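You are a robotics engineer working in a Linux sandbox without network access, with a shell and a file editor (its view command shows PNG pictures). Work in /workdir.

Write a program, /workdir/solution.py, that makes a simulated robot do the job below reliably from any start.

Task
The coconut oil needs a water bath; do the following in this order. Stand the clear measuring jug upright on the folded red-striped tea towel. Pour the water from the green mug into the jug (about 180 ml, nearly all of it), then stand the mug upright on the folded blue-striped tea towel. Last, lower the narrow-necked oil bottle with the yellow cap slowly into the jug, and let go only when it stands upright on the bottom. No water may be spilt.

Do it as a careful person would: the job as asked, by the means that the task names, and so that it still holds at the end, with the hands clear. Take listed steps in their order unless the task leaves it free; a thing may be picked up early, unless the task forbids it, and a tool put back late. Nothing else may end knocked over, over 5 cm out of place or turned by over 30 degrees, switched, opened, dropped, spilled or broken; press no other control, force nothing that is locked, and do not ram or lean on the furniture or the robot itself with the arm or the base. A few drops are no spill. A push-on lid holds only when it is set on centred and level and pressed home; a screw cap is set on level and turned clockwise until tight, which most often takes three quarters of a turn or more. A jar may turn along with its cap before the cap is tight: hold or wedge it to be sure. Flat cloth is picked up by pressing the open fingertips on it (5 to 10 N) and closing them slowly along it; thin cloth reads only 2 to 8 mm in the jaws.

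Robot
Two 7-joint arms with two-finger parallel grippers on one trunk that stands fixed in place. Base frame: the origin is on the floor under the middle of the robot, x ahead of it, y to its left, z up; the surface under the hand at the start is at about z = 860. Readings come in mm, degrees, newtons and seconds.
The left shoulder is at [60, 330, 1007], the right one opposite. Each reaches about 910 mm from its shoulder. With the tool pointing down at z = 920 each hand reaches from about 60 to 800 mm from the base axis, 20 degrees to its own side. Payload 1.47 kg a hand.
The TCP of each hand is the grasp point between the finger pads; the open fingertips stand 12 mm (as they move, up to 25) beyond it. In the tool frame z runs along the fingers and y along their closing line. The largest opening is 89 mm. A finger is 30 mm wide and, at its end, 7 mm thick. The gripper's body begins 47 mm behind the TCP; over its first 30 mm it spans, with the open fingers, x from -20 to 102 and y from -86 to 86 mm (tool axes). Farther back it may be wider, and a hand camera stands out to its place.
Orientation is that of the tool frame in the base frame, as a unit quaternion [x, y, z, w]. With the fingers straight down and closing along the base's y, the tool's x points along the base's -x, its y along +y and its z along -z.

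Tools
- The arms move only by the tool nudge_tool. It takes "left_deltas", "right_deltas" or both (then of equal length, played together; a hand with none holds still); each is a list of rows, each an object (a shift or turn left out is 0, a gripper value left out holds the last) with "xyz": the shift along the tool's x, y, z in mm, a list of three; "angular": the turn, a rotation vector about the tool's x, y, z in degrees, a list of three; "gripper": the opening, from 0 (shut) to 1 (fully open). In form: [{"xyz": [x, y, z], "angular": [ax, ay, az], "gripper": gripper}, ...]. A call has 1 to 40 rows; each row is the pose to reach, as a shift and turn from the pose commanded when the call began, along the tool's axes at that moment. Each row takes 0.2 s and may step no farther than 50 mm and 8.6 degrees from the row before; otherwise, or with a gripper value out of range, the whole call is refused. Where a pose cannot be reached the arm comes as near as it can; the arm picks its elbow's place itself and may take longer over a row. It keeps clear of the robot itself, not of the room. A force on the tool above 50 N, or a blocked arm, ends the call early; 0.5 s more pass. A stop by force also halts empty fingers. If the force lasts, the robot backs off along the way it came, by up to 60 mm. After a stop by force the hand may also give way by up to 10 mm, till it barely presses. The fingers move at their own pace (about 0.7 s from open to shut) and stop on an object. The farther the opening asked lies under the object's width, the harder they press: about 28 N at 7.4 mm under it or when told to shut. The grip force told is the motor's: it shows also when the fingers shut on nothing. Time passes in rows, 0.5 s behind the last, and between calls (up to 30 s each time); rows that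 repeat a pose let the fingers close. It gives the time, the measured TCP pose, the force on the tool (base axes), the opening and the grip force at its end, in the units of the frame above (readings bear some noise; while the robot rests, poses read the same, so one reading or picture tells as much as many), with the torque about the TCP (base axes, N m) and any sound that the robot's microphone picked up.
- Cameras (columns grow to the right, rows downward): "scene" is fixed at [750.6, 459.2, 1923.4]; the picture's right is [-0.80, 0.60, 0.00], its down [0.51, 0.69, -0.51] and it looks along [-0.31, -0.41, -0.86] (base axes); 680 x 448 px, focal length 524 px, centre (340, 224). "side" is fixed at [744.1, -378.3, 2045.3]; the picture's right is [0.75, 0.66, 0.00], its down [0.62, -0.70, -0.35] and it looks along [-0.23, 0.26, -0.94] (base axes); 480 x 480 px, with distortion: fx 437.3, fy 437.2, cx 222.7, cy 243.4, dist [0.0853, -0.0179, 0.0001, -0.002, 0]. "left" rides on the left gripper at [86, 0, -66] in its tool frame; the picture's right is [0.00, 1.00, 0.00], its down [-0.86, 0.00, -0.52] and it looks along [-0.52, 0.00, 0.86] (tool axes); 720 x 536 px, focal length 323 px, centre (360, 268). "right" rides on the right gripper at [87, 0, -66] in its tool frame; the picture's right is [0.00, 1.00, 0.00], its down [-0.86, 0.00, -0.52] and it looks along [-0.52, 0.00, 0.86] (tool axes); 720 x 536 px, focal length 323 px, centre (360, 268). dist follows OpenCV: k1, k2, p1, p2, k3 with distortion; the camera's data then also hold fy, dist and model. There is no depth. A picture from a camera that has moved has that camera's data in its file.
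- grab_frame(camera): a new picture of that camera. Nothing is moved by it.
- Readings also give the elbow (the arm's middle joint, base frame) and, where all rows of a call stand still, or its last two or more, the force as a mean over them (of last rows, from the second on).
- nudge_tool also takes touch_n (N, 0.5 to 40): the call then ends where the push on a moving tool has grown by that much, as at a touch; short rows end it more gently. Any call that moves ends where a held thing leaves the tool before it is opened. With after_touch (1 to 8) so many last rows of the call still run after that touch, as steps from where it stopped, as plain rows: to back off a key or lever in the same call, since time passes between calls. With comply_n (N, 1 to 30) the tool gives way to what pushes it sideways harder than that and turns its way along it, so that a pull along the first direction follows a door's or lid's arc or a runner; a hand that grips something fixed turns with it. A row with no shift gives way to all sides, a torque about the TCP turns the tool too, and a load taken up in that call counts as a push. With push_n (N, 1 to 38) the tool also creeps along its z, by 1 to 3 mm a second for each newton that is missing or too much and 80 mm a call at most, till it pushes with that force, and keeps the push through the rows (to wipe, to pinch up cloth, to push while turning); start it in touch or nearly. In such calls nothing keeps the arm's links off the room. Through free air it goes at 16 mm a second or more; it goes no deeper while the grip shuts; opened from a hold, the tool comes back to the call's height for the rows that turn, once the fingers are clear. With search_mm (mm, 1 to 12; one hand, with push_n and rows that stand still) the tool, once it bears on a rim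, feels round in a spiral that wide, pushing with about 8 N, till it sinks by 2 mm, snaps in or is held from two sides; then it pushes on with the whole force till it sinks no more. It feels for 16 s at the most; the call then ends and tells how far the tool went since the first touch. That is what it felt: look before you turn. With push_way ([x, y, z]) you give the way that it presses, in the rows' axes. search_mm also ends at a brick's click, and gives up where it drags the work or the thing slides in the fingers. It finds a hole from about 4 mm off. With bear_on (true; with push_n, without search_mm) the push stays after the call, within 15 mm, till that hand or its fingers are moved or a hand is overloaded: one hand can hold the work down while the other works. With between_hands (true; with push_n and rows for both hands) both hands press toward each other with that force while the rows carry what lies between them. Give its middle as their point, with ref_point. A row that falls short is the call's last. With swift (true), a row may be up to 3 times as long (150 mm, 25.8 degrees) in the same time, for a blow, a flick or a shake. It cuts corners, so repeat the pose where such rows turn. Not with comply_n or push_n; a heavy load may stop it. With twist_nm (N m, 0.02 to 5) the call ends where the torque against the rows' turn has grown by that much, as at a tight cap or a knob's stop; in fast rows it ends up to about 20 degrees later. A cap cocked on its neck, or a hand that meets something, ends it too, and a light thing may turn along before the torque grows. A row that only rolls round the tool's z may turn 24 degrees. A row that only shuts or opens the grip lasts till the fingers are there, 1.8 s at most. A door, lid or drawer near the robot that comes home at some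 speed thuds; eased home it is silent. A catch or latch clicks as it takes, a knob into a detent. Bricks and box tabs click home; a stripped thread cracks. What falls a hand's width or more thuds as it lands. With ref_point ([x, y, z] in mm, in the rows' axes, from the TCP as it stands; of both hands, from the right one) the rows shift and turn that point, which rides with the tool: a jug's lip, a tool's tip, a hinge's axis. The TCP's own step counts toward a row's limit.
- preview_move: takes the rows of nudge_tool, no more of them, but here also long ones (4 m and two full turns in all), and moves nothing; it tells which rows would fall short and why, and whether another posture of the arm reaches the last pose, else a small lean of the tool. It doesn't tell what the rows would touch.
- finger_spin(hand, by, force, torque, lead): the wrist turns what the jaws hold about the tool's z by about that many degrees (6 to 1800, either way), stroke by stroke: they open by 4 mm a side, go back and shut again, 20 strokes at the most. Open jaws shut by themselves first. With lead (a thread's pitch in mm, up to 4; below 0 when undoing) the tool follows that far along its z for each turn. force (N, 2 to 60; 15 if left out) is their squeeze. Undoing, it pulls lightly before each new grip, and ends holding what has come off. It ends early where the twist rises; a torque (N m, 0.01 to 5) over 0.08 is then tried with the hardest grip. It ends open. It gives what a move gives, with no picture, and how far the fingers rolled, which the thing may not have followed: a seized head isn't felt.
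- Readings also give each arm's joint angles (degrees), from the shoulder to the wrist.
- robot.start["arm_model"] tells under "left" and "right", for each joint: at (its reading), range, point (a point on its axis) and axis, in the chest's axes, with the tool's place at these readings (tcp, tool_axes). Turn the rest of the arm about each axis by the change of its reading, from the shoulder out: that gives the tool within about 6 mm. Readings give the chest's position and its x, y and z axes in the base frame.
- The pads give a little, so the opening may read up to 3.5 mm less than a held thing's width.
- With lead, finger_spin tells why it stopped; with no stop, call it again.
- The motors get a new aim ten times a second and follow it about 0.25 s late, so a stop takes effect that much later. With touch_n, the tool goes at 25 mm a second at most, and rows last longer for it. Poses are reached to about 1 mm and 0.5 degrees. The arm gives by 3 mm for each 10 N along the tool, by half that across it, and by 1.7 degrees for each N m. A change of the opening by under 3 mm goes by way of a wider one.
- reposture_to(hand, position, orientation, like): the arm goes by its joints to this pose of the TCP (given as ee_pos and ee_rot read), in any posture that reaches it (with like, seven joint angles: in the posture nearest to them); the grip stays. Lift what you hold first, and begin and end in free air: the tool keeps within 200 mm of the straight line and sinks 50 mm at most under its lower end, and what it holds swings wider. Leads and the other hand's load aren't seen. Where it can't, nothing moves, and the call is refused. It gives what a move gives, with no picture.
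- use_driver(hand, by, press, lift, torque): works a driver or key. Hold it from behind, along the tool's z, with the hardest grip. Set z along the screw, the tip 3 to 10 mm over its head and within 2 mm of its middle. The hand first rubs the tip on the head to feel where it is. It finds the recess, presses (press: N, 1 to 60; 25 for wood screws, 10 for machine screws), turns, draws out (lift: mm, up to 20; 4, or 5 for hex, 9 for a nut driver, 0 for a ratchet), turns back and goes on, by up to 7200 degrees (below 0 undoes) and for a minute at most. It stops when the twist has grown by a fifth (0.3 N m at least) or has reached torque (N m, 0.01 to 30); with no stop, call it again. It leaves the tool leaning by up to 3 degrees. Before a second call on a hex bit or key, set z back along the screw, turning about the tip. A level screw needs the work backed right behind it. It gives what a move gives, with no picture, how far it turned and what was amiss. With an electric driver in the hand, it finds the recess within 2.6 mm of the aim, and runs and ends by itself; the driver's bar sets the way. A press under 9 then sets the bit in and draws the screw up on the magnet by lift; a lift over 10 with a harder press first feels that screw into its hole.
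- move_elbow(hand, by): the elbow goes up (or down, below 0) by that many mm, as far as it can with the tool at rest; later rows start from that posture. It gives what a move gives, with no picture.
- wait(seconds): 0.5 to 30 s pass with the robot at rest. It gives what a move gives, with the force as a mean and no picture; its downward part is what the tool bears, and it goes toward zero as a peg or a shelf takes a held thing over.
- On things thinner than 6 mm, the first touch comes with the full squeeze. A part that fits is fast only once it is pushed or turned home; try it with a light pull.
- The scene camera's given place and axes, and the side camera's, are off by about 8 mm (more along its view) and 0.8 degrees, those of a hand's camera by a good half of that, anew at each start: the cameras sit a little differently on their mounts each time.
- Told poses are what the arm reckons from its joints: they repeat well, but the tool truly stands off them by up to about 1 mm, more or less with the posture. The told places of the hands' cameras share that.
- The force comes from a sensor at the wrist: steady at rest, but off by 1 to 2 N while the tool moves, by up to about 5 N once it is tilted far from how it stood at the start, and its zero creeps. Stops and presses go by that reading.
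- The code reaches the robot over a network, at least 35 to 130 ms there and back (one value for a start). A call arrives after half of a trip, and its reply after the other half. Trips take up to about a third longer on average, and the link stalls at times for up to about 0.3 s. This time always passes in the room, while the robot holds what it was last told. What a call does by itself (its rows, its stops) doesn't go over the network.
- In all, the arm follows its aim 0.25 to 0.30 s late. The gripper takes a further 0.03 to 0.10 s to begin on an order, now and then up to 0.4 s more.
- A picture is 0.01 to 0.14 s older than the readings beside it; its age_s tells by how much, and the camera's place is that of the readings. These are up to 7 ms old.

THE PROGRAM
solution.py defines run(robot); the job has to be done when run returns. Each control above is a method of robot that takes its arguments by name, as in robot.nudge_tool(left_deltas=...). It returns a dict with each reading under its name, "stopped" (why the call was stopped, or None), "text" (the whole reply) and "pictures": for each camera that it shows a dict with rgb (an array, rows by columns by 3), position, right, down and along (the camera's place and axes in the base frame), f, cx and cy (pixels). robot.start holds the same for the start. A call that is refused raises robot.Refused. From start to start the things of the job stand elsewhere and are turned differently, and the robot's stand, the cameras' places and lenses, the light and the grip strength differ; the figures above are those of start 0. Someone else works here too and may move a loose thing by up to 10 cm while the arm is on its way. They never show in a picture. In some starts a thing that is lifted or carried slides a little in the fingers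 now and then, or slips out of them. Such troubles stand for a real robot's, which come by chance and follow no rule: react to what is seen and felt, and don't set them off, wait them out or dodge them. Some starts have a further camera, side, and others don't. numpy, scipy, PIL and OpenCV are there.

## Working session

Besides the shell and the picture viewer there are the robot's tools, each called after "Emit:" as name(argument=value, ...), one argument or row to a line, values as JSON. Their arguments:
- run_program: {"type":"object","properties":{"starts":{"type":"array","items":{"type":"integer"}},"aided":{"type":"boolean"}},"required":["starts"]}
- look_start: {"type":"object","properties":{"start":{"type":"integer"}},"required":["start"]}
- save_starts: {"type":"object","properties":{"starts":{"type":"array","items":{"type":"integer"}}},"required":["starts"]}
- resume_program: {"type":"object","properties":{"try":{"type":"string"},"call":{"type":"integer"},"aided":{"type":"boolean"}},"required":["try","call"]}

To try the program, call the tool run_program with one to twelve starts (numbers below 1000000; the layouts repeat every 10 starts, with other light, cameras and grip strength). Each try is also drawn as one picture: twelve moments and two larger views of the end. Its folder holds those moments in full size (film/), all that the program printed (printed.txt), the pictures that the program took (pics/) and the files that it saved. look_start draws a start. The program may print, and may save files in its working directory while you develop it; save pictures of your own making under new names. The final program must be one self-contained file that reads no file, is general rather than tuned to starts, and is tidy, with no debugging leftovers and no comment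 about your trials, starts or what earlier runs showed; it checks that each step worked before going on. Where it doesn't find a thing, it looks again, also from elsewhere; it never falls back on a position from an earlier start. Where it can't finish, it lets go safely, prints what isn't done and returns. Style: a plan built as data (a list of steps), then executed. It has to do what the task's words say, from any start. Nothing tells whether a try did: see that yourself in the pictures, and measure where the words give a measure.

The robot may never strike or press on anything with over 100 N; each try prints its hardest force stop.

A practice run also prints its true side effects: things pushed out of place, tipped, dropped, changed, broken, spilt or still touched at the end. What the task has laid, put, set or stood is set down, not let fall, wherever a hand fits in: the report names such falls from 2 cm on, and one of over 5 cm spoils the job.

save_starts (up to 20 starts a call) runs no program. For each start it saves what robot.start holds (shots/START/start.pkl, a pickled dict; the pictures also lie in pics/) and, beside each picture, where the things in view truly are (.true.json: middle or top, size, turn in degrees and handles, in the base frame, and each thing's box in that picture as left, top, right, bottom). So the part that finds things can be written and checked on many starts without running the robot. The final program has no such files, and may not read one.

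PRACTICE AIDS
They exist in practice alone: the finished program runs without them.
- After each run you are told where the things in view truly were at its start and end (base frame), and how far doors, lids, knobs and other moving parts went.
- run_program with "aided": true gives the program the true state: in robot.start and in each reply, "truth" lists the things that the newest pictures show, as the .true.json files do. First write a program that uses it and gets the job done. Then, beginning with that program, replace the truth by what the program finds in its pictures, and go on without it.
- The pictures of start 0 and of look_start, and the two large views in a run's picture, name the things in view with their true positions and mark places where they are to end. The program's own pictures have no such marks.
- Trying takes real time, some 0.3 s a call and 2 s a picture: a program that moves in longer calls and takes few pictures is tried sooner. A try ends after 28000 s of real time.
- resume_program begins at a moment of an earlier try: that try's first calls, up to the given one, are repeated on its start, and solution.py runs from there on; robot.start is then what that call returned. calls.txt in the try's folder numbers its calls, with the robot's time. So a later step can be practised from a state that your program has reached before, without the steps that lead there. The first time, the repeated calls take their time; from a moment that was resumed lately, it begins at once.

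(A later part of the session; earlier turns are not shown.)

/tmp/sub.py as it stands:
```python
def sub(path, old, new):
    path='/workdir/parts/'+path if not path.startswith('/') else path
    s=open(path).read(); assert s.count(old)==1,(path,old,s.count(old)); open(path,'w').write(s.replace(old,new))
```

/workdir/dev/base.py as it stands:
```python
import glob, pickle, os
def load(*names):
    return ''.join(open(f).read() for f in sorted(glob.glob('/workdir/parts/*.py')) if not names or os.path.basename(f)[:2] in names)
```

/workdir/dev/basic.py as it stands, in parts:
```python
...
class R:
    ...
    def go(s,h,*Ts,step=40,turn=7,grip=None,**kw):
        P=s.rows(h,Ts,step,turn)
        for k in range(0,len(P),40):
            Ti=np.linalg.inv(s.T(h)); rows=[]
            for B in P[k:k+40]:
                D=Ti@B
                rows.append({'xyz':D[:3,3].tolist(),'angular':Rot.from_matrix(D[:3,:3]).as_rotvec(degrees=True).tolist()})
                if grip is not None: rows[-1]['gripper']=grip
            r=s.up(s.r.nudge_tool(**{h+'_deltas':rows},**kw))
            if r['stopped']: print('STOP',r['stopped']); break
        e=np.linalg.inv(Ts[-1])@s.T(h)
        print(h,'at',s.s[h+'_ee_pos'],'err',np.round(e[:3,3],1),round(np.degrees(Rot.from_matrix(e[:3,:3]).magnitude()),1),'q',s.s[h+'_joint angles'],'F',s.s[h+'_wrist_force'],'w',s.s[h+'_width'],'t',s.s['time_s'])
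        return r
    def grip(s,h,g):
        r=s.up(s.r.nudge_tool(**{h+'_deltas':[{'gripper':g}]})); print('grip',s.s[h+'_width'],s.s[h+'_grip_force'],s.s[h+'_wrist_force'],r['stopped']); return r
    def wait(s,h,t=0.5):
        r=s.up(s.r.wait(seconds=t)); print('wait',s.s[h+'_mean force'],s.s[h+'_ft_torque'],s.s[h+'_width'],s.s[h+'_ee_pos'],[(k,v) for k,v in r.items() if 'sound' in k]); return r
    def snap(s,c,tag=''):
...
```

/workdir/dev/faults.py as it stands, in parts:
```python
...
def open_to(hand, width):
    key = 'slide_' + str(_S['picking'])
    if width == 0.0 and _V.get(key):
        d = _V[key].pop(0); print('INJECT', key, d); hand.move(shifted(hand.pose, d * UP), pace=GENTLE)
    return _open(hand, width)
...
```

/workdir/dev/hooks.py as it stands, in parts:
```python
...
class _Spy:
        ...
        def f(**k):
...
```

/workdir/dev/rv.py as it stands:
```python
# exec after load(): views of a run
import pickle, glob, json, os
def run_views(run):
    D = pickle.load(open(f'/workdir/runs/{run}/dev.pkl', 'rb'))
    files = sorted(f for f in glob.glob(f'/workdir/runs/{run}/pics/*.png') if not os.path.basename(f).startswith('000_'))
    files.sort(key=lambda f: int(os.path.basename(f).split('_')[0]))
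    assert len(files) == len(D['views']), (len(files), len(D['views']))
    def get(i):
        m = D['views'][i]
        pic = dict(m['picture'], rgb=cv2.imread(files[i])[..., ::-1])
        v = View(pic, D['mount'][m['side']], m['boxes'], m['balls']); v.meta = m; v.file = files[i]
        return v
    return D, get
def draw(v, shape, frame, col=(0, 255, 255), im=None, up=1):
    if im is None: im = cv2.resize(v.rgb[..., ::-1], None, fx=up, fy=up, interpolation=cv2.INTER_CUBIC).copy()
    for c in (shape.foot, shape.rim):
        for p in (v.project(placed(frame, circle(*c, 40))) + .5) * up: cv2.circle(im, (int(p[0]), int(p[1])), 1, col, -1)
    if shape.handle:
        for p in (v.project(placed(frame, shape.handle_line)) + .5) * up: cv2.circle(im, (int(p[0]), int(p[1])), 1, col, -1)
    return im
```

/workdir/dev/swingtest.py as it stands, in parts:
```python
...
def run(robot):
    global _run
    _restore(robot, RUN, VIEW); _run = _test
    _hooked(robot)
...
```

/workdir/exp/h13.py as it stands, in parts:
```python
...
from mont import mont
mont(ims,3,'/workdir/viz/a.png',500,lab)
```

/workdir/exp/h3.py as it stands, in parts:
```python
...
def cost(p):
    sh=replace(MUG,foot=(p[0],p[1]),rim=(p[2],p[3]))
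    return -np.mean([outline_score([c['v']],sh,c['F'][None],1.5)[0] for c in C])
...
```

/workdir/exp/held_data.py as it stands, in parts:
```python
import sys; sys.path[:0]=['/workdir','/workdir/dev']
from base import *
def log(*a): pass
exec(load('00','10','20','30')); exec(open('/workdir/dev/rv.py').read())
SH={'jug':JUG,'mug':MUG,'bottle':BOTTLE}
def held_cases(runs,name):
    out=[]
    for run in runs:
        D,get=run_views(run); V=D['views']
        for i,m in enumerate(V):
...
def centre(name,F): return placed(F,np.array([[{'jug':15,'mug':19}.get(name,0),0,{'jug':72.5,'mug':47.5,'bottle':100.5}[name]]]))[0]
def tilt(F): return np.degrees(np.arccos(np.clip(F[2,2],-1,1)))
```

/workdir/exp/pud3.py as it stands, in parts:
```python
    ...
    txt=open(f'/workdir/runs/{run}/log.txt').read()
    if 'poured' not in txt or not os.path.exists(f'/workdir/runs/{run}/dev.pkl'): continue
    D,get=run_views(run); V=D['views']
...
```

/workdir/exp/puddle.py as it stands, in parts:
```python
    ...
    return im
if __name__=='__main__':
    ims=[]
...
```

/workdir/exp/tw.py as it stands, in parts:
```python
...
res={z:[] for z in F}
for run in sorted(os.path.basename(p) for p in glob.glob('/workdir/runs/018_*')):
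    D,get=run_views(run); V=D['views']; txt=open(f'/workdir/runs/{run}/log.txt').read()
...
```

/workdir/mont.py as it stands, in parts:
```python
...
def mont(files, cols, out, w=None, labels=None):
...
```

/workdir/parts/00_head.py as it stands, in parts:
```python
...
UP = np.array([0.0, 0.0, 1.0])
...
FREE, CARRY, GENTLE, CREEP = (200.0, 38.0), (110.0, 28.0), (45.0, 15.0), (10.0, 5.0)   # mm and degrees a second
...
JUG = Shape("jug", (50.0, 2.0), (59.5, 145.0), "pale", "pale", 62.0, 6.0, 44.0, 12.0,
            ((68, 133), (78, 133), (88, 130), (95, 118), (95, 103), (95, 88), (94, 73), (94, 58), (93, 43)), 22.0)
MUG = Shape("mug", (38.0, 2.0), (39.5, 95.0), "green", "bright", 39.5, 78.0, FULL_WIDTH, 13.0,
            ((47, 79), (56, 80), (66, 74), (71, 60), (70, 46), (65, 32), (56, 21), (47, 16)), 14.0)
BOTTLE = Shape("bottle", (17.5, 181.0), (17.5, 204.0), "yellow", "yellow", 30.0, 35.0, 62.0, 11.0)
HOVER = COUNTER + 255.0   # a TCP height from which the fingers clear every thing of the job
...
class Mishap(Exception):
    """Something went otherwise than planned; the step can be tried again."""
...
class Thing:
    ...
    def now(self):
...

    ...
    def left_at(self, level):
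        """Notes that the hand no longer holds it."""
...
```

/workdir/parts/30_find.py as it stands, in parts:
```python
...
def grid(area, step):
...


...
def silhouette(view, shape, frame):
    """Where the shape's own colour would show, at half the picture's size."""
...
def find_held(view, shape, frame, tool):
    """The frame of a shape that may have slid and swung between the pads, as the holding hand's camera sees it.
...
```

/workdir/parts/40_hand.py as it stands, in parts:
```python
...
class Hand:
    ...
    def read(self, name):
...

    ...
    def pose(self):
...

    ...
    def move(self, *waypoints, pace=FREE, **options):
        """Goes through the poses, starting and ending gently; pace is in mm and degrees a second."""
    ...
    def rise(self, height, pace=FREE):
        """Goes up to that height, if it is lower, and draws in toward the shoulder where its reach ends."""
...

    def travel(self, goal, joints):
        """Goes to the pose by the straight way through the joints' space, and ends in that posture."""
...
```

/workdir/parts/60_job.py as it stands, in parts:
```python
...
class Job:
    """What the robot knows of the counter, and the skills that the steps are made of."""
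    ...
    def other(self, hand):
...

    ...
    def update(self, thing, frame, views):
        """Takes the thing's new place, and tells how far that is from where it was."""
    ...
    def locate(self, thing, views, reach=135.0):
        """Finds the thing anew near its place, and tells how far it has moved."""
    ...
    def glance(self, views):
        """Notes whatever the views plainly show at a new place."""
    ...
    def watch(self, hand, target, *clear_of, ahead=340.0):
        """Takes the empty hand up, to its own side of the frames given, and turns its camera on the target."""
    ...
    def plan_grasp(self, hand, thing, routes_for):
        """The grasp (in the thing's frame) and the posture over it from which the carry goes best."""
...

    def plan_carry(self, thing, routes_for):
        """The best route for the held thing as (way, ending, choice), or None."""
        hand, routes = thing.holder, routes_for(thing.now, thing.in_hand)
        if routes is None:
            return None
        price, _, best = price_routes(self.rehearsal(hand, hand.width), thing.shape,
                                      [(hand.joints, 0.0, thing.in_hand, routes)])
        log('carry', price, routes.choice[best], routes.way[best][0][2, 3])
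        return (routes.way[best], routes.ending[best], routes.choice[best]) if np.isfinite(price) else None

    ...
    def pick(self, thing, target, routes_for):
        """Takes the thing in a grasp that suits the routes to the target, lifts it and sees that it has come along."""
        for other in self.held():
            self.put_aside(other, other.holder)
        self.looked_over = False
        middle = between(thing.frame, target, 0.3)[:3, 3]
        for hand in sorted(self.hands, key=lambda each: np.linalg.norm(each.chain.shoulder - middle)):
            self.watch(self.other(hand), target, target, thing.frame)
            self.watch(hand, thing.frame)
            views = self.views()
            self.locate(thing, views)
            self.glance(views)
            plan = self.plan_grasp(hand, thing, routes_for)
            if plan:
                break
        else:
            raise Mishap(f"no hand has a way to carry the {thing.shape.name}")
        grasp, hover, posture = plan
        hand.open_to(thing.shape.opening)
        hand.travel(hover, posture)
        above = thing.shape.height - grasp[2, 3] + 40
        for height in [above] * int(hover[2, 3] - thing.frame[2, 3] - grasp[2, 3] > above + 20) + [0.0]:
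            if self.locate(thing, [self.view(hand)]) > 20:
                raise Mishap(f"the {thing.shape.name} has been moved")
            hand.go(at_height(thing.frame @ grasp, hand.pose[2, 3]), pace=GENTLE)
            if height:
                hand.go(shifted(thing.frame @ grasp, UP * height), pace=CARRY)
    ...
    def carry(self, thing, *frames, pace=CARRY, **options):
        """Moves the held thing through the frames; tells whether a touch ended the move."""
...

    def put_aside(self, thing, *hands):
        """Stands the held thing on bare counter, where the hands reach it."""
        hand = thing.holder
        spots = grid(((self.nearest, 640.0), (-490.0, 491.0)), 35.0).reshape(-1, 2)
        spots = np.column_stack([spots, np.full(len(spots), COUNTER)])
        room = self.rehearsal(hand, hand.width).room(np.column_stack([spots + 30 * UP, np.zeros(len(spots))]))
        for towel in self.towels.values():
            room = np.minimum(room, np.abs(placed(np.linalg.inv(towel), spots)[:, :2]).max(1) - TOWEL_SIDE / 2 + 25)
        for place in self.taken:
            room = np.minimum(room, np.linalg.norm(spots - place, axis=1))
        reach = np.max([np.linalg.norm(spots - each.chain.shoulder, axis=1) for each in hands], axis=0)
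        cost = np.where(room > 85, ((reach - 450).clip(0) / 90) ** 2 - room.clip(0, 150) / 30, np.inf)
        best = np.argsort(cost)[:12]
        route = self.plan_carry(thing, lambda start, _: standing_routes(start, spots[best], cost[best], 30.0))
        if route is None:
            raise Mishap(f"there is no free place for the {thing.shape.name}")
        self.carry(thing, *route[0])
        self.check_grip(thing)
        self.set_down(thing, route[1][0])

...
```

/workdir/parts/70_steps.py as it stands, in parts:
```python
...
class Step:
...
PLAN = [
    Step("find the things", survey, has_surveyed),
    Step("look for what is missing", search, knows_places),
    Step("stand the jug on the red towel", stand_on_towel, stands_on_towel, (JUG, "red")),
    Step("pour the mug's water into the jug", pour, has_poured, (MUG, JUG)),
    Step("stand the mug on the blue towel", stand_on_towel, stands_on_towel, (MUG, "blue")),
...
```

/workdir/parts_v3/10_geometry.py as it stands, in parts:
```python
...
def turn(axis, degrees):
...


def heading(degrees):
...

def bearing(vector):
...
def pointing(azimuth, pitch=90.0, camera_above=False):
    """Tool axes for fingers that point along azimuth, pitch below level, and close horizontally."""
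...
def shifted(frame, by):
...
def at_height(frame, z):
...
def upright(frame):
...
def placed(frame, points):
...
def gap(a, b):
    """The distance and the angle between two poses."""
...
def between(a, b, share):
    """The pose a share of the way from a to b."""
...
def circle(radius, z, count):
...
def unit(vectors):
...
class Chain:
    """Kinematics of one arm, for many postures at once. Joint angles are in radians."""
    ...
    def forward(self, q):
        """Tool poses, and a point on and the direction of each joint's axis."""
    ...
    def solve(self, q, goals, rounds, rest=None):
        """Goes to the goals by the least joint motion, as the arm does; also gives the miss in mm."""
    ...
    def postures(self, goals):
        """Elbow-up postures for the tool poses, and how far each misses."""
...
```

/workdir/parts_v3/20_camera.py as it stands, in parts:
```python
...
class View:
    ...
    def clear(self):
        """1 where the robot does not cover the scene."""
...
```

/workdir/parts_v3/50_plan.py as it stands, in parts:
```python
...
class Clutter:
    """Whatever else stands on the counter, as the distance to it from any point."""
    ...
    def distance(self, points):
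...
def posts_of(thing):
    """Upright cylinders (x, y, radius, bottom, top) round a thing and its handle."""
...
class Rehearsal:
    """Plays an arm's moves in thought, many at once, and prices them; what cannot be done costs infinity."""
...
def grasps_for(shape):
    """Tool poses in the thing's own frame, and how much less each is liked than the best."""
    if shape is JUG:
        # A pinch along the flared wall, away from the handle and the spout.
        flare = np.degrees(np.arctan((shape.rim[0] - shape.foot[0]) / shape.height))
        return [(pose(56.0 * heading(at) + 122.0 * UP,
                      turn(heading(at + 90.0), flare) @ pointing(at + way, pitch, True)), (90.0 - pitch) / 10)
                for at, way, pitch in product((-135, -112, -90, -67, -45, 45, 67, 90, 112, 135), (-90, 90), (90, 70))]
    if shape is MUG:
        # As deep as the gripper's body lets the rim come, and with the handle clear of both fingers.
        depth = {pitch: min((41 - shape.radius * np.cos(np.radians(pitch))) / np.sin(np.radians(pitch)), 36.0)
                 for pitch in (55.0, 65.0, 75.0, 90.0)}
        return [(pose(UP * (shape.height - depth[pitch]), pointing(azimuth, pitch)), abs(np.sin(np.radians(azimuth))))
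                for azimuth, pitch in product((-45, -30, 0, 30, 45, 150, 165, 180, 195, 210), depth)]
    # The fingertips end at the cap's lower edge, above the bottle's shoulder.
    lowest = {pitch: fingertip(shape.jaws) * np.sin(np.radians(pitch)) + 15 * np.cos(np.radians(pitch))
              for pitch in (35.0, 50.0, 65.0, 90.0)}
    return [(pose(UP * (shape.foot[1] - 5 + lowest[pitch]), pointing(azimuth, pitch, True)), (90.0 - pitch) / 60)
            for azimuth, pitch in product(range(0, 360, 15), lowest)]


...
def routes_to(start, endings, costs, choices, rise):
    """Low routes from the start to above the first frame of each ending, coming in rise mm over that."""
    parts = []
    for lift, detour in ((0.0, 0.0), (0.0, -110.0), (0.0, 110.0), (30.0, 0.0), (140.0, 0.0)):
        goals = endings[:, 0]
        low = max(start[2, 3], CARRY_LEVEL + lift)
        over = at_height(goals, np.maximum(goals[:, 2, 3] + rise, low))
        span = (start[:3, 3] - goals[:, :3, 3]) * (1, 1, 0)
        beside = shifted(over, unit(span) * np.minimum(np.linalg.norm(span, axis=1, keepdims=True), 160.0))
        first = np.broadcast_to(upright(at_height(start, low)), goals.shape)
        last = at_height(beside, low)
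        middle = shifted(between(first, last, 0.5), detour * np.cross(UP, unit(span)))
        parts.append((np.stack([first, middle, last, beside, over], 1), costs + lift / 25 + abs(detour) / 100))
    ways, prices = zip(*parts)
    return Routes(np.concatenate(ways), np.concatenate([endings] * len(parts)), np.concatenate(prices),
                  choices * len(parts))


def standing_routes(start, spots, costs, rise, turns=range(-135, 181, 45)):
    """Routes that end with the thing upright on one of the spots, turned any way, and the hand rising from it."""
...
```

```bash
cd /workdir && cat > exp/kinsim.py <<'EOF'
import sys,time; sys.path[:0]=['/workdir','/workdir/dev']
from base import *
LOG=[]
def log(*a): LOG.append(a)
exec(load())
import builtins
MSG=[]
def print(*a): MSG.append(' '.join(map(str,a)))
P=builtins.print
np.set_printoptions(precision=0,suppress=True,linewidth=200)
class Fake:
    class Refused(Exception): pass
    def __init__(s,start):
        s.start=start; s.ch={k:Chain(start,k) for k in('left','right')}
        s.q={k:np.radians(start[k+'_joint angles']) for k in s.ch}; s.w={k:89. for k in s.ch}; s.t=0; s.grab=None
        s.start={**start,**s.out()}
    def T(s,k): return s.ch[k].forward(s.q[k][None])[0][0]
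    def out(s):
        o={'stopped':None}
        for k in s.ch:
            T=s.T(k); o.update({k+'_ee_pos':T[:3,3],k+'_ee_rot':Rotation.from_matrix(T[:3,:3]).as_quat(),k+'_joint angles':np.degrees(s.q[k]),k+'_width':s.w[k],
                k+'_mean force':np.zeros(3),k+'_grip_force':0,k+'_wrist_force':0,k+'_ft_torque':0})
        return o
    def nudge_tool(s,**kw):
        for k in s.ch:
            if k+'_deltas' in kw:
                T0=s.T(k)
                for r in kw[k+'_deltas']:
                    s.t+=.2
                    if 'gripper' in r: s.w[k]=r['gripper']*89 or s.grab
                    if 'xyz' in r:
                        g=T0@pose(r['xyz'],Rotation.from_rotvec(r['angular'],degrees=True).as_matrix())
                        s.q[k]=np.clip(s.ch[k].solve(s.q[k][None],g[None],4)[0][0],s.ch[k].low,s.ch[k].high)
        return s.out()
    def reposture_to(s,hand,position,orientation,like): s.q[hand]=np.radians(like); return s.out()
    def wait(s,seconds): return s.out()
RUNS=sorted(glob.glob('/workdir/runs/018_*'),key=lambda s:s[-1])
def layout(seed,mover):
    rng=np.random.default_rng(seed); D=pickle.load(open(RUNS[seed%10]+'/dev.pkl','rb')); t=D['views'][16]['truth']
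    cl=Clutter(D['points']); U=rng.uniform
    for _ in range(100000):
        L={'jug':(U(360,600),U(60,180)),'red':(U(360,470),U(-200,-60)),'mug':(U(370,540),U(-580,-400)),'blue':(U(410,560),U(300,430)),'bottle':t['bottle'][0][:2]}
        L={k:pose(np.r_[v,860.],turn(UP,U(0,360))) for k,v in L.items()}
        k=rng.choice(['jug','mug','bottle'] if L['bottle'][0,3]<700 else ['jug','mug'])
        if mover: L[k]=shifted(L[k],U(50,100)*heading(U(0,360)))
        if seed<10: L={k:pose(np.r_[t[k][0][:2],860.],turn(UP,float(t[k][1]))) for k in L}
        th={s:Thing(s,L[s.name],seen=True) for s in (JUG,MUG,BOTTLE)}
        posts=[np.array(posts_of(x)) for x in th.values()]
        ok=all((cl.distance(np.c_[p[:,:2],np.full(len(p),900)])>p[:,2]+20).all() and (p[:,0]-p[:,2]>270).all() for p in posts[:2])
        ok&=cl.distance(L['bottle'][None,:3,3]+40*UP)[0]>45 or L['bottle'][0,3]>700
        ok&=all(cl.distance(L[c][None,:3,3]+40*UP)[0]>110 for c in('red','blue'))
        ok&=all(gap(L[a],L[b])[0]>(170 if 'jug' in (a,b) else 140) for a,b in combinations(L,2))
        if ok or seed<10: return D,cl,L,th
def simulate(seed,mover=False):
    D,cl,L,th=layout(seed,mover); R=Fake(D['start']); MSG.clear(); LOG.clear()
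    def surv(job):
        for hand in job.hands:
            goal = pose((400.0, hand.outward * 380, 1290.0), pointing(0.0, 60.0, True)); hand.travel(goal, hand.chain.postures(goal[None])[0][0])
        job.things=th; job.towels={c:at_height(L[c],877.) for c in('red','blue')}; job.clutter=cl
        job.nearest=min(f[0,3] for f in L.values())
    PLAN[0]=Step('find',surv,has_surveyed)
    def loc(job,thing,views,reach=0): thing.seen=True; R.grab=thing.shape.jaws-0.8; return 0
    def down(job,thing,goal,leeway=0):
        hand=thing.holder; job.carry(thing,at_height(goal,thing.now[2,3])); job.carry(thing,goal)
        if gap(thing.now,goal)[0]>3: print('SHORT',thing.shape.name,gap(thing.now,goal))
        thing.left_at(goal[2,3]); hand.open_to(thing.shape.opening); hand.move(shifted(hand.pose,65*UP),pace=GENTLE); hand.rise(HOVER)
    Job.view=lambda *a:None; Job.locate=loc; Job.glance=lambda *a:None; Job.locate_towel=lambda *a:False; Job.check_grip=lambda *a:False; Job.set_down=down
    PLAN[3]=Step('pour',pour,lambda job,*a:job.steepest>96,(MUG,JUG))
    run(R)
    return L,R.t
if __name__=='__main__':
    for seed in range(int(sys.argv[1]),int(sys.argv[2])):
        t0=time.time(); L,t=simulate(seed,seed%2 and seed>=10)
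        g=[(a[1][0],a[2][0],round(float(a[4]),1)) for a in LOG if a[0]=='grasp']
        P(seed,'OK ' if MSG[-1].startswith('All') else 'BAD',f"mug {L['mug'][:2,3]} {bearing(L['mug'][:3,0]):.0f} red {L['red'][:2,3]}",' '.join(f'{a}{b}:{c}' for a,b,c in g[:7]),dict(Counter(m[-45:] for m in MSG[:-1])) or '',f'{time.time()-t0:.0f}s',flush=True)
EOF
export OMP_NUM_THREADS=1 OPENBLAS_NUM_THREADS=1; time python3 exp/kinsim.py 0 10
```

```text
0 OK  mug [ 531. -532.] -74 red [ 390. -186.] lj:0.4 rm:6.4 lm:0.5 rb:6.6  7s
1 OK  mug [ 423. -517.] 140 red [ 460. -182.] lj:0.6 rm:7.1 lm:0.4 rb:2.4  6s
2 OK  mug [ 445. -488.] 109 red [ 425. -177.] lj:0.5 rm:5.9 lm:0.4 rb:8.4  6s
3 OK  mug [ 407. -501.] -115 red [ 445. -191.] lj:0.5 rm:5.4 lm:0.4 rb:10.4  6s
4 OK  mug [ 382. -445.] -133 red [381. -67.] lj:0.4 rm:6.1 lm:0.4 rb:inf lb:2.3  7s
5 OK  mug [ 520. -569.] -47 red [ 433. -137.] lj:0.5 rm:8.5 lm:0.4 rb:10.3  6s
6 OK  mug [ 377. -492.] 55 red [ 429. -170.] lj:0.4 rm:5.7 lm:0.4 rb:10.3  6s
7 OK  mug [ 510. -482.] -104 red [ 398. -182.] lj:0.4 rm:6.3 lm:0.5 rb:7.0  6s
8 OK  mug [ 376. -492.] -144 red [ 370. -127.] lj:0.4 rm:7.0 lm:0.6 rb:9.7  6s
9 OK  mug [ 485. -409.] -22 red [446. -94.] lj:0.4 rm:5.5 lm:0.4 rb:2.3  7s
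real	1m5.289s
user	1m4.007s
sys	0m0.770s
```

```bash
cd /workdir && export OMP_NUM_THREADS=1 OPENBLAS_NUM_THREADS=1; cp -r parts parts_v4; python3 - <<'EOF'
exec(open('/tmp/sub.py').read())
sub('50_plan.py','product((-45, -30, 0, 30, 45, 150, 165, 180, 195, 210), depth)','product((-30, 0, 30, 150, 180, 210), depth)')
EOF
(python3 exp/kinsim.py 0 45 > /tmp/k1.txt &  python3 exp/kinsim.py 45 90 > /tmp/k2.txt; wait); cat /tmp/k1.txt /tmp/k2.txt | awk '/BAD/ || /{/ || $1<10' | cut -c1-260; cat /tmp/k1.txt /tmp/k2.txt | wc -l
```

```text
0 OK  mug [ 531. -532.] -74 red [ 390. -186.] lj:0.4 rm:6.4 lm:0.5 rb:6.6  6s
1 OK  mug [ 423. -517.] 140 red [ 460. -182.] lj:0.6 rm:6.9 lm:0.4 rb:2.4  6s
2 OK  mug [ 445. -488.] 109 red [ 425. -177.] lj:0.5 rm:5.9 lm:0.4 rb:8.4  6s
3 OK  mug [ 407. -501.] -115 red [ 445. -191.] lj:0.5 rm:5.4 lm:0.4 rb:10.4  6s
4 OK  mug [ 382. -445.] -133 red [381. -67.] lj:0.4 rm:6.1 lm:0.4 rb:inf lb:2.3  6s
5 OK  mug [ 520. -569.] -47 red [ 433. -137.] lj:0.5 rm:6.4 lm:0.4 rb:10.3  5s
6 OK  mug [ 377. -492.] 55 red [ 429. -170.] lj:0.4 rm:5.7 lm:0.4 rb:10.3  6s
7 OK  mug [ 510. -482.] -104 red [ 398. -182.] lj:0.4 rm:6.1 lm:0.4 rb:7.0  6s
8 OK  mug [ 376. -492.] -144 red [ 370. -127.] lj:0.4 rm:7.0 lm:0.6 rb:9.7  6s
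9 OK  mug [ 485. -409.] -22 red [446. -94.] lj:0.4 rm:5.5 lm:0.4 rb:2.3  6s
14 BAD mug [ 535. -526.] -119 red [ 385. -109.] lj:0.4 rm:6.7 {'lue towel: there is no free place for the mug': 8} 6s
34 BAD mug [ 436. -413.] 103 red [ 460. -184.] lj:inf rj:inf lj:inf rj:inf lj:inf rj:inf lj:inf {'red towel: no hand has a way to carry the jug': 8} 6s
37 BAD mug [ 456. -466.] 119 red [ 367. -157.] lj:0.5 rm:6.8 {'lue towel: there is no free place for the mug': 8} 7s
51 BAD mug [ 504. -541.] -33 red [ 388. -169.] lj:0.4 rm:7.2 lm:0.5 rb:inf lb:inf rb:inf lb:inf {'he jug: no hand has a way to carry the bottle': 8} 9s
90
```

```bash
cd /workdir && export OMP_NUM_THREADS=1 OPENBLAS_NUM_THREADS=1; cat > exp/kview.py <<'EOF'
import sys; argv=sys.argv[1:]; sys.argv=['x']; exec(open('/workdir/exp/kinsim.py').read().split("if __name__")[0])
ims=[]
for seed in map(int,argv):
    D,cl,L,th=layout(seed,seed%2 and seed>=10)
    h=(cl.field==0).sum(2)*10.
    im=cv2.applyColorMap(np.clip(h/400*255,0,255).astype(np.uint8),cv2.COLORMAP_JET); im[h==0]=40
    im=cv2.resize(im,None,fx=5,fy=5,interpolation=cv2.INTER_NEAREST)
    px=lambda p:(int((p[1]+1000)/2+2),int((p[0]-100)/2+2))
    for s,x in th.items():
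        for p in posts_of(x): cv2.circle(im,px(p),int(p[2]/2),(255,255,255),1)
    for c,col in(('red',(0,0,255)),('blue',(255,100,0))):
        cv2.polylines(im,[np.array([px(p) for p in placed(L[c],np.array([(76,76,0),(76,-76,0),(-76,-76,0),(-76,76,0.)]))])],True,col,1)
    im=im[40:440,130:870][::-1,::-1].copy(); cv2.putText(im,str(seed),(5,20),0,.7,(255,255,255),2); ims.append(im)
    P(seed,{k:v[:2,3] for k,v in L.items()})
while len(ims)%2: ims.append(0*ims[0])
cv2.imwrite('/workdir/viz/a.png',np.vstack([np.hstack(ims[i:i+2]) for i in range(0,len(ims),2)]))
EOF
python3 exp/kview.py 14 34 37 51
```

```text
14 {'jug': array([456., 121.]), 'red': array([ 385., -109.]), 'mug': array([ 535., -526.]), 'blue': array([479., 416.]), 'bottle': array([564., -25.])}
34 {'jug': array([568., 180.]), 'red': array([ 460., -184.]), 'mug': array([ 436., -413.]), 'blue': array([424., 341.]), 'bottle': array([564., -25.])}
37 {'jug': array([391., 187.]), 'red': array([ 367., -157.]), 'mug': array([ 456., -466.]), 'blue': array([470., 429.]), 'bottle': array([ 730., -147.])}
51 {'jug': array([586.,  97.]), 'red': array([ 388., -169.]), 'mug': array([ 504., -541.]), 'blue': array([531., 395.]), 'bottle': array([729., -64.])}
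```

View /workdir/viz/a.png

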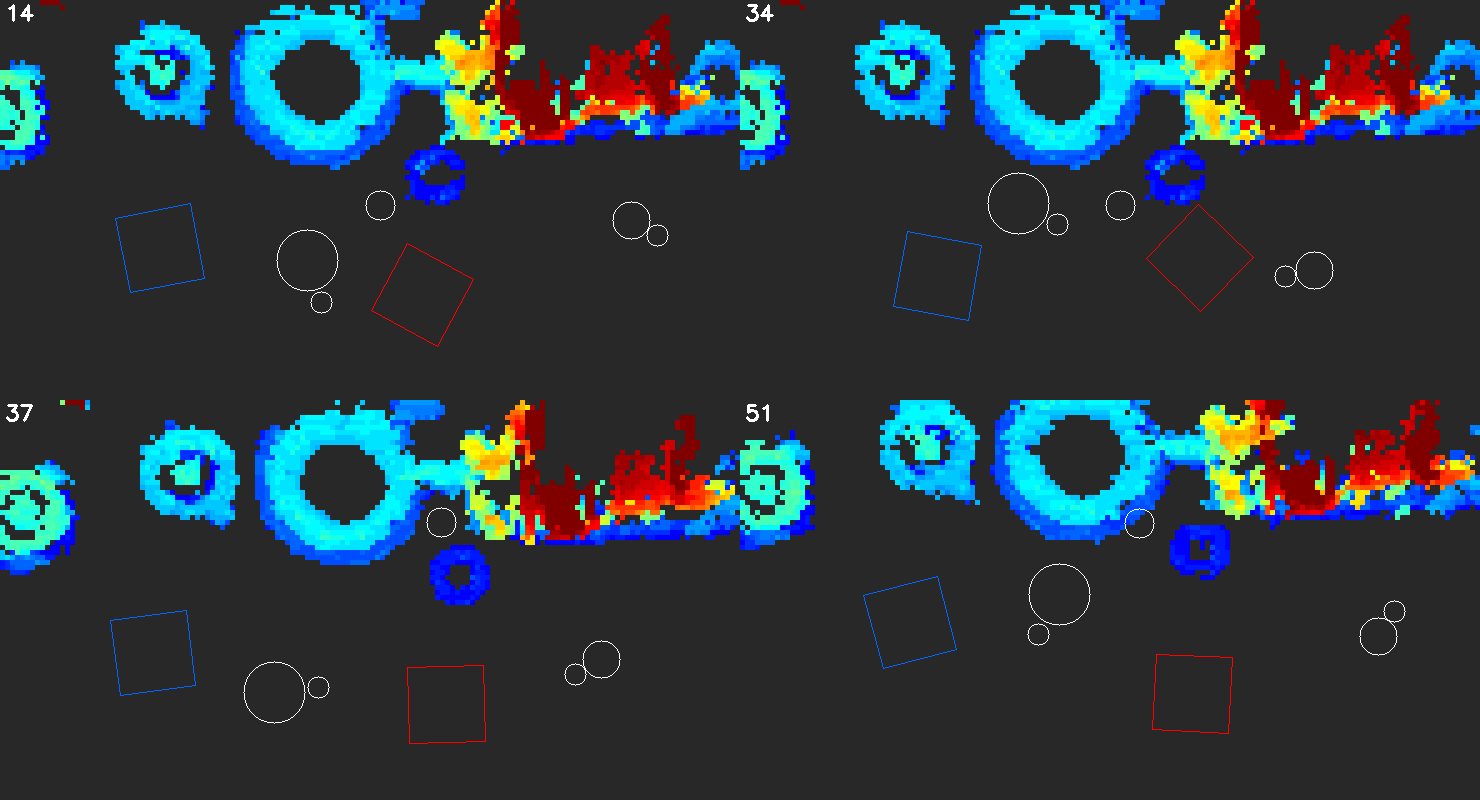

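```bash
cd /workdir && export OMP_NUM_THREADS=1 OPENBLAS_NUM_THREADS=1; cat > exp/kdbg.py <<'EOF'
import sys; argv=sys.argv[1:]; sys.argv=['x']; exec(open('/workdir/exp/kinsim.py').read().split("if __name__")[0])
_price=Rehearsal.price; CNT=Counter()
def price(s,q,load=None):
    p=_price(s,q,load)
    for i,n in enumerate(('joint','links','hand','load')): CNT[n]+=int(np.isinf(p[:,i]).sum())
    return p
Rehearsal.price=price
_pr=price_routes; N=[0]
def price_routes(reh,shape,options):
    CNT.clear(); r=_pr(reh,shape,options); N[0]+=1
    if not np.isfinite(r[0]) and N[0]<9:
        o=options[0]; P(shape.name,'routes',sum(len(o[3].cost) for o in options),dict(CNT),'q',np.degrees(o[0]),'\n ends',np.unique(o[3].ending[:,0,:2,3].round(),axis=0).tolist()[:12],'\n posts',np.array(reh.posts)[:7,:4].round().tolist())
    return r
for seed in map(int,argv):
    N[0]=0; P('==',seed); simulate(seed,seed%2 and seed>=10)
    P([(a[1][0],a[2][0],a[3],round(float(a[4]),1),a[6]) for a in LOG if a[0]=='grasp'][:4])
EOF
python3 exp/kdbg.py 14 37 34 | cut -c1-330
```

```text
== 14
mug routes 40 {'joint': 145, 'links': 5, 'hand': 176, 'load': 128} q [-113.   81.  116.  148.  -50.   63.  156.] 
 ends [[479.0, 416.0]] 
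 posts [[23.0, 306.0, 80.0, 1146.0], [74.0, 353.0, 80.0, 1245.0], [202.0, 461.0, 65.0, 1311.0], [340.0, 436.0, 55.0, 1288.0], [340.0, 327.0, 75.0, 1218.0], [340.0, 391.0, 85.0, 1260.0], [-20.0, 0.0, 40.0, 0.0]]
mug routes 480 {'joint': 1425, 'links': 112, 'hand': 1227, 'load': 815} q [-113.   81.  116.  148.  -50.   63.  156.] 
 ends [[385.0, 70.0], [385.0, 105.0], [385.0, 140.0], [385.0, 175.0], [420.0, 35.0], [420.0, 70.0], [420.0, 105.0], [420.0, 140.0], [455.0, 35.0], [455.0, 70.0], [455.0, 105.0], [455.0, 140.0]] 
 posts [[23.0, 306.0, 80.0, 1146.0], [74.0, 353.0, 80.0, 1245.0], [202.0, 461.0, 65.0, 1311.0], [340.0, 436.0, 55.0, 1288.0], [340.0, 327.0, 75.0, 1218.0], [340.0, 391.0, 85.0, 1260.0], [-20.0, 0.0, 40.0, 0.0]]
mug routes 40 {'joint': 145, 'links': 5, 'hand': 176, 'load': 128} q [-113.   81.  116.  148.  -50.   63.  156.] 
 ends [[479.0, 416.0]] 
 posts [[23.0, 306.0, 80.0, 1146.0], [74.0, 353.0, 80.0, 1245.0], [202.0, 461.0, 65.0, 1311.0], [340.0, 436.0, 55.0, 1288.0], [340.0, 327.0, 75.0, 1218.0], [340.0, 391.0, 85.0, 1260.0], [-20.0, 0.0, 40.0, 0.0]]
mug routes 480 {'joint': 1425, 'links': 112, 'hand': 1227, 'load': 815} q [-113.   81.  116.  148.  -50.   63.  156.] 
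 ends [[385.0, 70.0], [385.0, 105.0], [385.0, 140.0], [385.0, 175.0], [420.0, 35.0], [420.0, 70.0], [420.0, 105.0], [420.0, 140.0], [455.0, 35.0], [455.0, 70.0], [455.0, 105.0], [455.0, 140.0]] 
 posts [[23.0, 306.0, 80.0, 1146.0], [74.0, 353.0, 80.0, 1245.0], [202.0, 461.0, 65.0, 1311.0], [340.0, 436.0, 55.0, 1288.0], [340.0, 327.0, 75.0, 1218.0], [340.0, 391.0, 85.0, 1260.0], [-20.0, 0.0, 40.0, 0.0]]
[('l', 'j', 16, 0.4, (0, 0)), ('r', 'm', 16, 6.7, (np.float64(180.0), 60, 26.0))]
== 37
mug routes 40 {'joint': 69, 'links': 33, 'hand': 169, 'load': 115} q [-86. 108. 124. 121. -54. 111. 127.] 
 ends [[470.0, 429.0]] 
 posts [[23.0, 306.0, 80.0, 1146.0], [74.0, 353.0, 80.0, 1245.0], [202.0, 461.0, 65.0, 1311.0], [340.0, 436.0, 55.0, 1288.0], [340.0, 327.0, 75.0, 1218.0], [340.0, 391.0, 85.0, 1260.0], [-20.0, 0.0, 40.0, 0.0]]
mug routes 480 {'joint': 797, 'links': 152, 'hand': 1222, 'load': 1024} q [-86. 108. 124. 121. -54. 111. 127.] 
 ends [[367.0, 0.0], [367.0, 35.0], [367.0, 70.0], [367.0, 105.0], [367.0, 140.0], [402.0, 0.0], [402.0, 35.0], [402.0, 70.0], [402.0, 105.0], [437.0, 0.0], [437.0, 35.0], [437.0, 70.0]] 
 posts [[23.0, 306.0, 80.0, 1146.0], [74.0, 353.0, 80.0, 1245.0], [202.0, 461.0, 65.0, 1311.0], [340.0, 436.0, 55.0, 1288.0], [340.0, 327.0, 75.0, 1218.0], [340.0, 391.0, 85.0, 1260.0], [-20.0, 0.0, 40.0, 0.0]]
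mug routes 40 {'joint': 69, 'links': 33, 'hand': 169, 'load': 115} q [-86. 108. 124. 121. -54. 111. 127.] 
 ends [[470.0, 429.0]] 
 posts [[23.0, 306.0, 80.0, 1146.0], [74.0, 353.0, 80.0, 1245.0], [202.0, 461.0, 65.0, 1311.0], [340.0, 436.0, 55.0, 1288.0], [340.0, 327.0, 75.0, 1218.0], [340.0, 391.0, 85.0, 1260.0], [-20.0, 0.0, 40.0, 0.0]]
mug routes 480 {'joint': 797, 'links': 152, 'hand': 1222, 'load': 1024} q [-86. 108. 124. 121. -54. 111. 127.] 
 ends [[367.0, 0.0], [367.0, 35.0], [367.0, 70.0], [367.0, 105.0], [367.0, 140.0], [402.0, 0.0], [402.0, 35.0], [402.0, 70.0], [402.0, 105.0], [437.0, 0.0], [437.0, 35.0], [437.0, 70.0]] 
 posts [[23.0, 306.0, 80.0, 1146.0], [74.0, 353.0, 80.0, 1245.0], [202.0, 461.0, 65.0, 1311.0], [340.0, 436.0, 55.0, 1288.0], [340.0, 327.0, 75.0, 1218.0], [340.0, 391.0, 85.0, 1260.0], [-20.0, 0.0, 40.0, 0.0]]
[('l', 'j', 16, 0.5, (0, 0)), ('r', 'm', 16, 6.8, (np.float64(149.99999999999997), 140, 26.0))]
== 34
jug routes 640 {'joint': 627, 'links': 0, 'hand': 529, 'load': 2713} q [ 18.  -2.  -0. 118.  -1.  61. 103.] 
 ends [[460.0, -184.0]] 
 posts [[83.0, -385.0, 80.0, 1142.0], [122.0, -480.0, 80.0, 1243.0], [185.0, -634.0, 65.0, 1315.0], [305.0, -655.0, 55.0, 1288.0], [333.0, -550.0, 75.0, 1218.0], [316.0, -612.0, 85.0, 1260.0], [-20.0, 0.0, 40.0, 0.0]]
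jug routes 200 {'joint': 45, 'links': 0, 'hand': 219, 'load': 707} q [ 45.  29.   2.  81.  11.  52. -45.] 
 ends [[460.0, -184.0]] 
 posts [[81.0, 387.0, 80.0, 1142.0], [119.0, 488.0, 80.0, 1227.0], [179.0, 651.0, 65.0, 1269.0], [302.0, 662.0, 55.0, 1251.0], [332.0, 548.0, 75.0, 1210.0], [313.0, 621.0, 85.0, 1234.0], [-20.0, 0.0, 40.0, 0.0]]
jug routes 640 {'joint': 627, 'links': 0, 'hand': 529, 'load': 2713} q [ 18.  -2.  -0. 118.  -1.  61. 103.] 
 ends [[460.0, -184.0]] 
 posts [[83.0, -385.0, 80.0, 1142.0], [122.0, -480.0, 80.0, 1243.0], [185.0, -634.0, 65.0, 1315.0], [305.0, -655.0, 55.0, 1288.0], [333.0, -550.0, 75.0, 1218.0], [316.0, -612.0, 85.0, 1260.0], [-20.0, 0.0, 40.0, 0.0]]
jug routes 200 {'joint': 45, 'links': 0, 'hand': 219, 'load': 707} q [ 45.  29.   2.  81.  11.  52. -45.] 
 ends [[460.0, -184.0]] 
 posts [[81.0, 387.0, 80.0, 1142.0], [119.0, 488.0, 80.0, 1227.0], [179.0, 651.0, 65.0, 1269.0], [302.0, 662.0, 55.0, 1251.0], [332.0, 548.0, 75.0, 1210.0], [313.0, 621.0, 85.0, 1234.0], [-20.0, 0.0, 40.0, 0.0]]
jug routes 640 {'joint': 627, 'links': 0, 'hand': 529, 'load': 2713} q [ 18.  -2.  -0. 118.  -1.  61. 103.] 
 ends [[460.0, -184.0]] 
 posts [[83.0, -385.0, 80.0, 1142.0], [122.0, -480.0, 80.0, 1243.0], [185.0, -634.0, 65.0, 1315.0], [305.0, -655.0, 55.0, 1288.0], [333.0, -550.0, 75.0, 1218.0], [316.0, -612.0, 85.0, 1260.0], [-20.0, 0.0, 40.0, 0.0]]
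jug routes 200 {'joint': 45, 'links': 0, 'hand': 219, 'load': 707} q [ 45.  29.   2.  81.  11.  52. -45.] 
 ends [[460.0, -184.0]] 
 posts [[81.0, 387.0, 80.0, 1142.0], [119.0, 488.0, 80.0, 1227.0], [179.0, 651.0, 65.0, 1269.0], [302.0, 662.0, 55.0, 1251.0], [332.0, 548.0, 75.0, 1210.0], [313.0, 621.0, 85.0, 1234.0], [-20.0, 0.0, 40.0, 0.0]]
jug routes 640 {'joint': 627, 'links': 0, 'hand': 529, 'load': 2713} q [ 18.  -2.  -0. 118.  -1.  61. 103.] 
 ends [[460.0, -184.0]] 
 posts [[83.0, -385.0, 80.0, 1142.0], [122.0, -480.0, 80.0, 1243.0], [185.0, -634.0, 65.0, 1315.0], [305.0, -655.0, 55.0, 1288.0], [333.0, -550.0, 75.0, 1218.0], [316.0, -612.0, 85.0, 1260.0], [-20.0, 0.0, 40.0, 0.0]]
jug routes 200 {'joint': 45, 'links': 0, 'hand': 219, 'load': 707} q [ 45.  29.   2.  81.  11.  52. -45.] 
 ends [[460.0, -184.0]] 
 posts [[81.0, 387.0, 80.0, 1142.0], [119.0, 488.0, 80.0, 1227.0], [179.0, 651.0, 65.0, 1269.0], [302.0, 662.0, 55.0, 1251.0], [332.0, 548.0, 75.0, 1210.0], [313.0, 621.0, 85.0, 1234.0], [-20.0, 0.0, 40.0, 0.0]]
[('l', 'j', 16, inf, (0, -135)), ('r', 'j', 5, inf, (0, -135)), ('l', 'j', 16, inf, (0, -135)), ('r', 'j', 5, inf, (0, -135))]
```

```bash
cd /workdir && export OMP_NUM_THREADS=1 OPENBLAS_NUM_THREADS=1; python3 - <<'EOF'
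exec(open('/tmp/sub.py').read())
sub('50_plan.py','''        span = (start[:3, 3] - goals[:, :3, 3]) * (1, 1, 0)
        beside = shifted(over, unit(span) * np.minimum(np.linalg.norm(span, axis=1, keepdims=True), 160.0))
        first = np.broadcast_to(upright(at_height(start, low)), goals.shape)
        last = at_height(beside, low)
        middle = shifted(between(first, last, 0.5), detour * np.cross(UP, unit(span)))
''','''        span = (start[:3, 3] - goals[:, :3, 3]) * (1, 1, 0)
        aside = detour * np.cross(UP, unit(span))
        beside = shifted(over, unit(span + 2 * aside) * np.linalg.norm(span, axis=1, keepdims=True).clip(0, 160))
        first = np.broadcast_to(upright(at_height(start, low)), goals.shape)
        last = at_height(beside, low)
        middle = shifted(between(first, last, 0.5), aside)
''')
sub('50_plan.py','((0.0, 0.0), (0.0, -110.0), (0.0, 110.0), (30.0, 0.0), (140.0, 0.0))','((0, 0), (0, -45), (0, 45), (0, -100), (0, 100), (30, 0), (140, 0))')
sub('60_job.py','''    def put_aside(self, thing, *hands):
        """Stands the held thing on bare counter, where the hands reach it."""
        hand = thing.holder
        spots = grid(''','''    def routes_aside(self, hand, hands, count):
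        """Makers of routes by which the hand takes a thing to bare counter, count places at a time.

        The places that are handiest for the hands come first.
        """
        spots = grid(''')
sub('60_job.py','''        best = np.argsort(cost)[:12]
        route = self.plan_carry(thing, lambda start, _: standing_routes(start, spots[best], cost[best], 30.0))
        if route is None:
            raise Mishap(f"there is no free place for the {thing.shape.name}")
''','''        order = np.argsort(cost)[:np.isfinite(cost).sum()]
        return [lambda start, _, best=order[first:first + count]: standing_routes(start, spots[best], cost[best], 30.0)
                for first in range(0, len(order), count)]

    def put_aside(self, thing, *hands):
        """Stands the held thing on bare counter, if possible where the hands reach it."""
        for routes_for in self.routes_aside(thing.holder, hands, 12):
            if route := self.plan_carry(thing, routes_for):
                break
        else:
            raise Mishap(f"there is no free place for the {thing.shape.name}")
''')
sub('60_job.py','''        middle = between(thing.frame, target, 0.3)[:3, 3]
        for hand in sorted(self.hands, key=lambda each: np.linalg.norm(each.chain.shoulder - middle)):
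            self.watch(self.other(hand), target, target, thing.frame)
            self.watch(hand, thing.frame)
            views = self.views()
            self.locate(thing, views)
            self.glance(views)
            plan = self.plan_grasp(hand, thing, routes_for)
            if plan:
                break
        else:
            raise Mishap(f"no hand has a way to carry the {thing.shape.name}")
        grasp, hover, posture = plan
''','''        hand, grasp, hover, posture = self.choose_grasp(thing, target, routes_for)
''')
sub('60_job.py','''    def plan_carry(self, thing, routes_for):''','''    def choose_grasp(self, thing, target, routes_for):
        """A hand and its planned grasp for the routes to the target, or failing that for moving the thing aside."""
        middle = between(thing.frame, target, 0.3)[:3, 3]
        hands = sorted(self.hands, key=lambda each: np.linalg.norm(each.chain.shoulder - middle))
        for direct, hand in product((True, False), hands):
            self.watch(self.other(hand), target, target, thing.frame)
            self.watch(hand, thing.frame)
            views = self.views()
            self.locate(thing, views)
            self.glance(views)
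            for each in [routes_for] if direct else self.routes_aside(hand, hands, 3)[:16:4]:
                if plan := self.plan_grasp(hand, thing, each):
                    return hand, *plan
        raise Mishap(f"no hand has a way to carry the {thing.shape.name}")

    def plan_carry(self, thing, routes_for):''')
sub('/workdir/exp/kinsim.py',"ok&=cl.distance(L['bottle'][None,:3,3]+40*UP)[0]>45 or L['bottle'][0,3]>700","ok&=cl.distance(L['bottle'][None,:3,3]+40*UP)[0]>45 or gap(L['bottle'],pose(t['bottle'][0]))[0]<3")
sub('/workdir/exp/kinsim.py',"['jug','mug','bottle'] if L['bottle'][0,3]<700 else ['jug','mug']","['jug','mug','bottle']")
EOF
(python3 exp/kinsim.py 0 60 > /tmp/k1.txt &  python3 exp/kinsim.py 60 120 > /tmp/k2.txt; wait); cat /tmp/k1.txt /tmp/k2.txt | awk '/BAD/ || /{/ || $1<10 || $1==14 || $1==34 || $1==37' | cut -c1-260; cat /tmp/k1.txt /tmp/k2.txt | wc -l
```

```text
0 OK  mug [ 531. -532.] -74 red [ 390. -186.] lj:0.4 rm:6.4 lm:0.5 rb:6.7  7s
1 OK  mug [ 423. -517.] 140 red [ 460. -182.] lj:0.6 rm:6.9 lm:0.4 rb:2.4  6s
2 OK  mug [ 445. -488.] 109 red [ 425. -177.] lj:0.5 rm:5.9 lm:0.4 rb:7.2  7s
3 OK  mug [ 407. -501.] -115 red [ 445. -191.] lj:0.5 rm:5.4 lm:0.4 rb:7.4  7s
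4 OK  mug [ 382. -445.] -133 red [381. -67.] lj:0.4 rm:6.1 lm:0.4 rb:inf lb:2.4  8s
5 OK  mug [ 520. -569.] -47 red [ 433. -137.] lj:0.5 rm:6.4 lm:0.4 rb:8.3  7s
6 OK  mug [ 377. -492.] 55 red [ 429. -170.] lj:0.4 rm:5.7 lm:0.4 rb:7.8  7s
7 OK  mug [ 510. -482.] -104 red [ 398. -182.] lj:0.4 rm:6.1 lm:0.4 rb:7.2  6s
8 OK  mug [ 376. -492.] -144 red [ 370. -127.] lj:0.4 rm:7.0 lm:0.6 rb:9.2  7s
9 OK  mug [ 485. -409.] -22 red [446. -94.] lj:0.4 rm:5.5 lm:0.4 rb:2.3  7s
14 OK  mug [ 535. -526.] -119 red [ 385. -109.] lj:0.4 rm:6.7 lm:0.4 rb:inf lb:2.4  8s
34 OK  mug [ 436. -413.] 103 red [ 460. -184.] lj:2.6 rm:10.3 lm:0.9 rb:3.6  6s
37 OK  mug [ 454. -419.] -55 red [ 368. -102.] lj:0.4 rm:6.3 lm:1.2 rb:7.5  7s
107 OK  mug [ 419. -413.] -42 red [371. -71.] lj:0.4 rm:5.5 lm:0.7 rb:6.9 {': the right hand did not arrive: out of reach': 1} 7s
120
```

```bash
cd /workdir && export OMP_NUM_THREADS=1 OPENBLAS_NUM_THREADS=1; python3 - <<'EOF'
exec(open('/tmp/sub.py').read())
sub('/workdir/exp/kinsim.py',"        L={k:pose(np.r_[v,860.]","        if seed>=1000: L={k:v+U(-50,50,2)*(k!='bottle' or v[0]<700) for k,v in L.items()}\n        L={k:pose(np.r_[v,860.]")
EOF
nohup python3 exp/kinsim.py 1000 1200 > /tmp/k3.txt 2>&1 &
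cat exp/h12.py; cat exp/h13.py
```

```text
exec(open('/workdir/exp/held_data.py').read())
C=[c for c in held_cases(['018_start28','018_start25','015_start15'],'mug')]
ims=[]
for c in C:
    v=c['get'](c['i']); F,s=find_held(v,MUG,c['nominal'],c['m']['T'])
    sw=gap(F,c['nominal'])[1]
    if sw>8:
        print(c['run'],c['i'],round(sw),round(s,2),(c['truth'][3]-centre('mug',F)).round(1),round(tilt(F)),c['truth'][2])
        im=draw(v,MUG,F); im=draw(v,MUG,c['nominal'],(0,0,255),im); ims.append(im)
from mont import mont
mont(ims[:6],3,'/workdir/viz/a.png',480)
exec(open('/workdir/exp/held_data.py').read())
D,get=run_views('019_start35'); V=D['views']; ims=[]; lab=[]
for i in [40,42,43,44,45,64,65,66,131]:
    v=get(i); m=V[i]; name='bottle' if i>100 else 'mug'
    ims.append(draw(v,SH[name],m['things'][name][0])); lab.append(f"v{i} {m['side']} true tilt {m['truth'][name][2]}")
from mont import mont
mont(ims,3,'/workdir/viz/a.png',500,lab)
```

```bash
cd /workdir && export OMP_NUM_THREADS=1; cat > exp/h14.py <<'EOF'
exec(open('/workdir/exp/held_data.py').read())
from mont import mont
ims=[];lab=[]
for run,idx in (('019_start35',[41,43,44]),('018_start28',None)):
    D,get=run_views(run); V=D['views']
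    if idx is None: idx=[i for i,m in enumerate(V) if m['things'].get('mug',(0,0))[1]==m['side'] and m['truth']['mug'][2]>60][:3]
    for i in idx:
        v=get(i); m=V[i]; T=m['T']; N=T@m['gripped']['mug']
        sw=np.arange(-70,71.); Fs=[pose(T[:3,3],turn(T[:3,1],s))@shifted(N,-T[:3,3]) for s in sw]
        k=np.argmin([np.linalg.norm(centre('mug',F)-m['truth']['mug'][3])+abs(tilt(F)-m['truth']['mug'][2]) for F in Fs])
        F,s=find_held(v,MUG,N,T)
        im=draw(v,MUG,Fs[k],(0,255,255)); draw(v,MUG,F,(0,0,255),im)
        cs,_=cv2.findContours(silhouette(v,MUG,Fs[k]),cv2.RETR_LIST,cv2.CHAIN_APPROX_NONE); cv2.drawContours(im,[c*2 for c in cs],-1,(255,0,255),1)
        ims.append(im); lab.append(f"{run[-7:]} v{i} true swing {sw[k]} est {gap(F,N)[1]:.0f} s {s:.2f} res {np.linalg.norm(centre('mug',Fs[k])-m['truth']['mug'][3]):.0f}")
mont(ims,3,'/workdir/viz/a.png',600,lab)
EOF
python3 exp/h14.py
```

```text
(no output)
```

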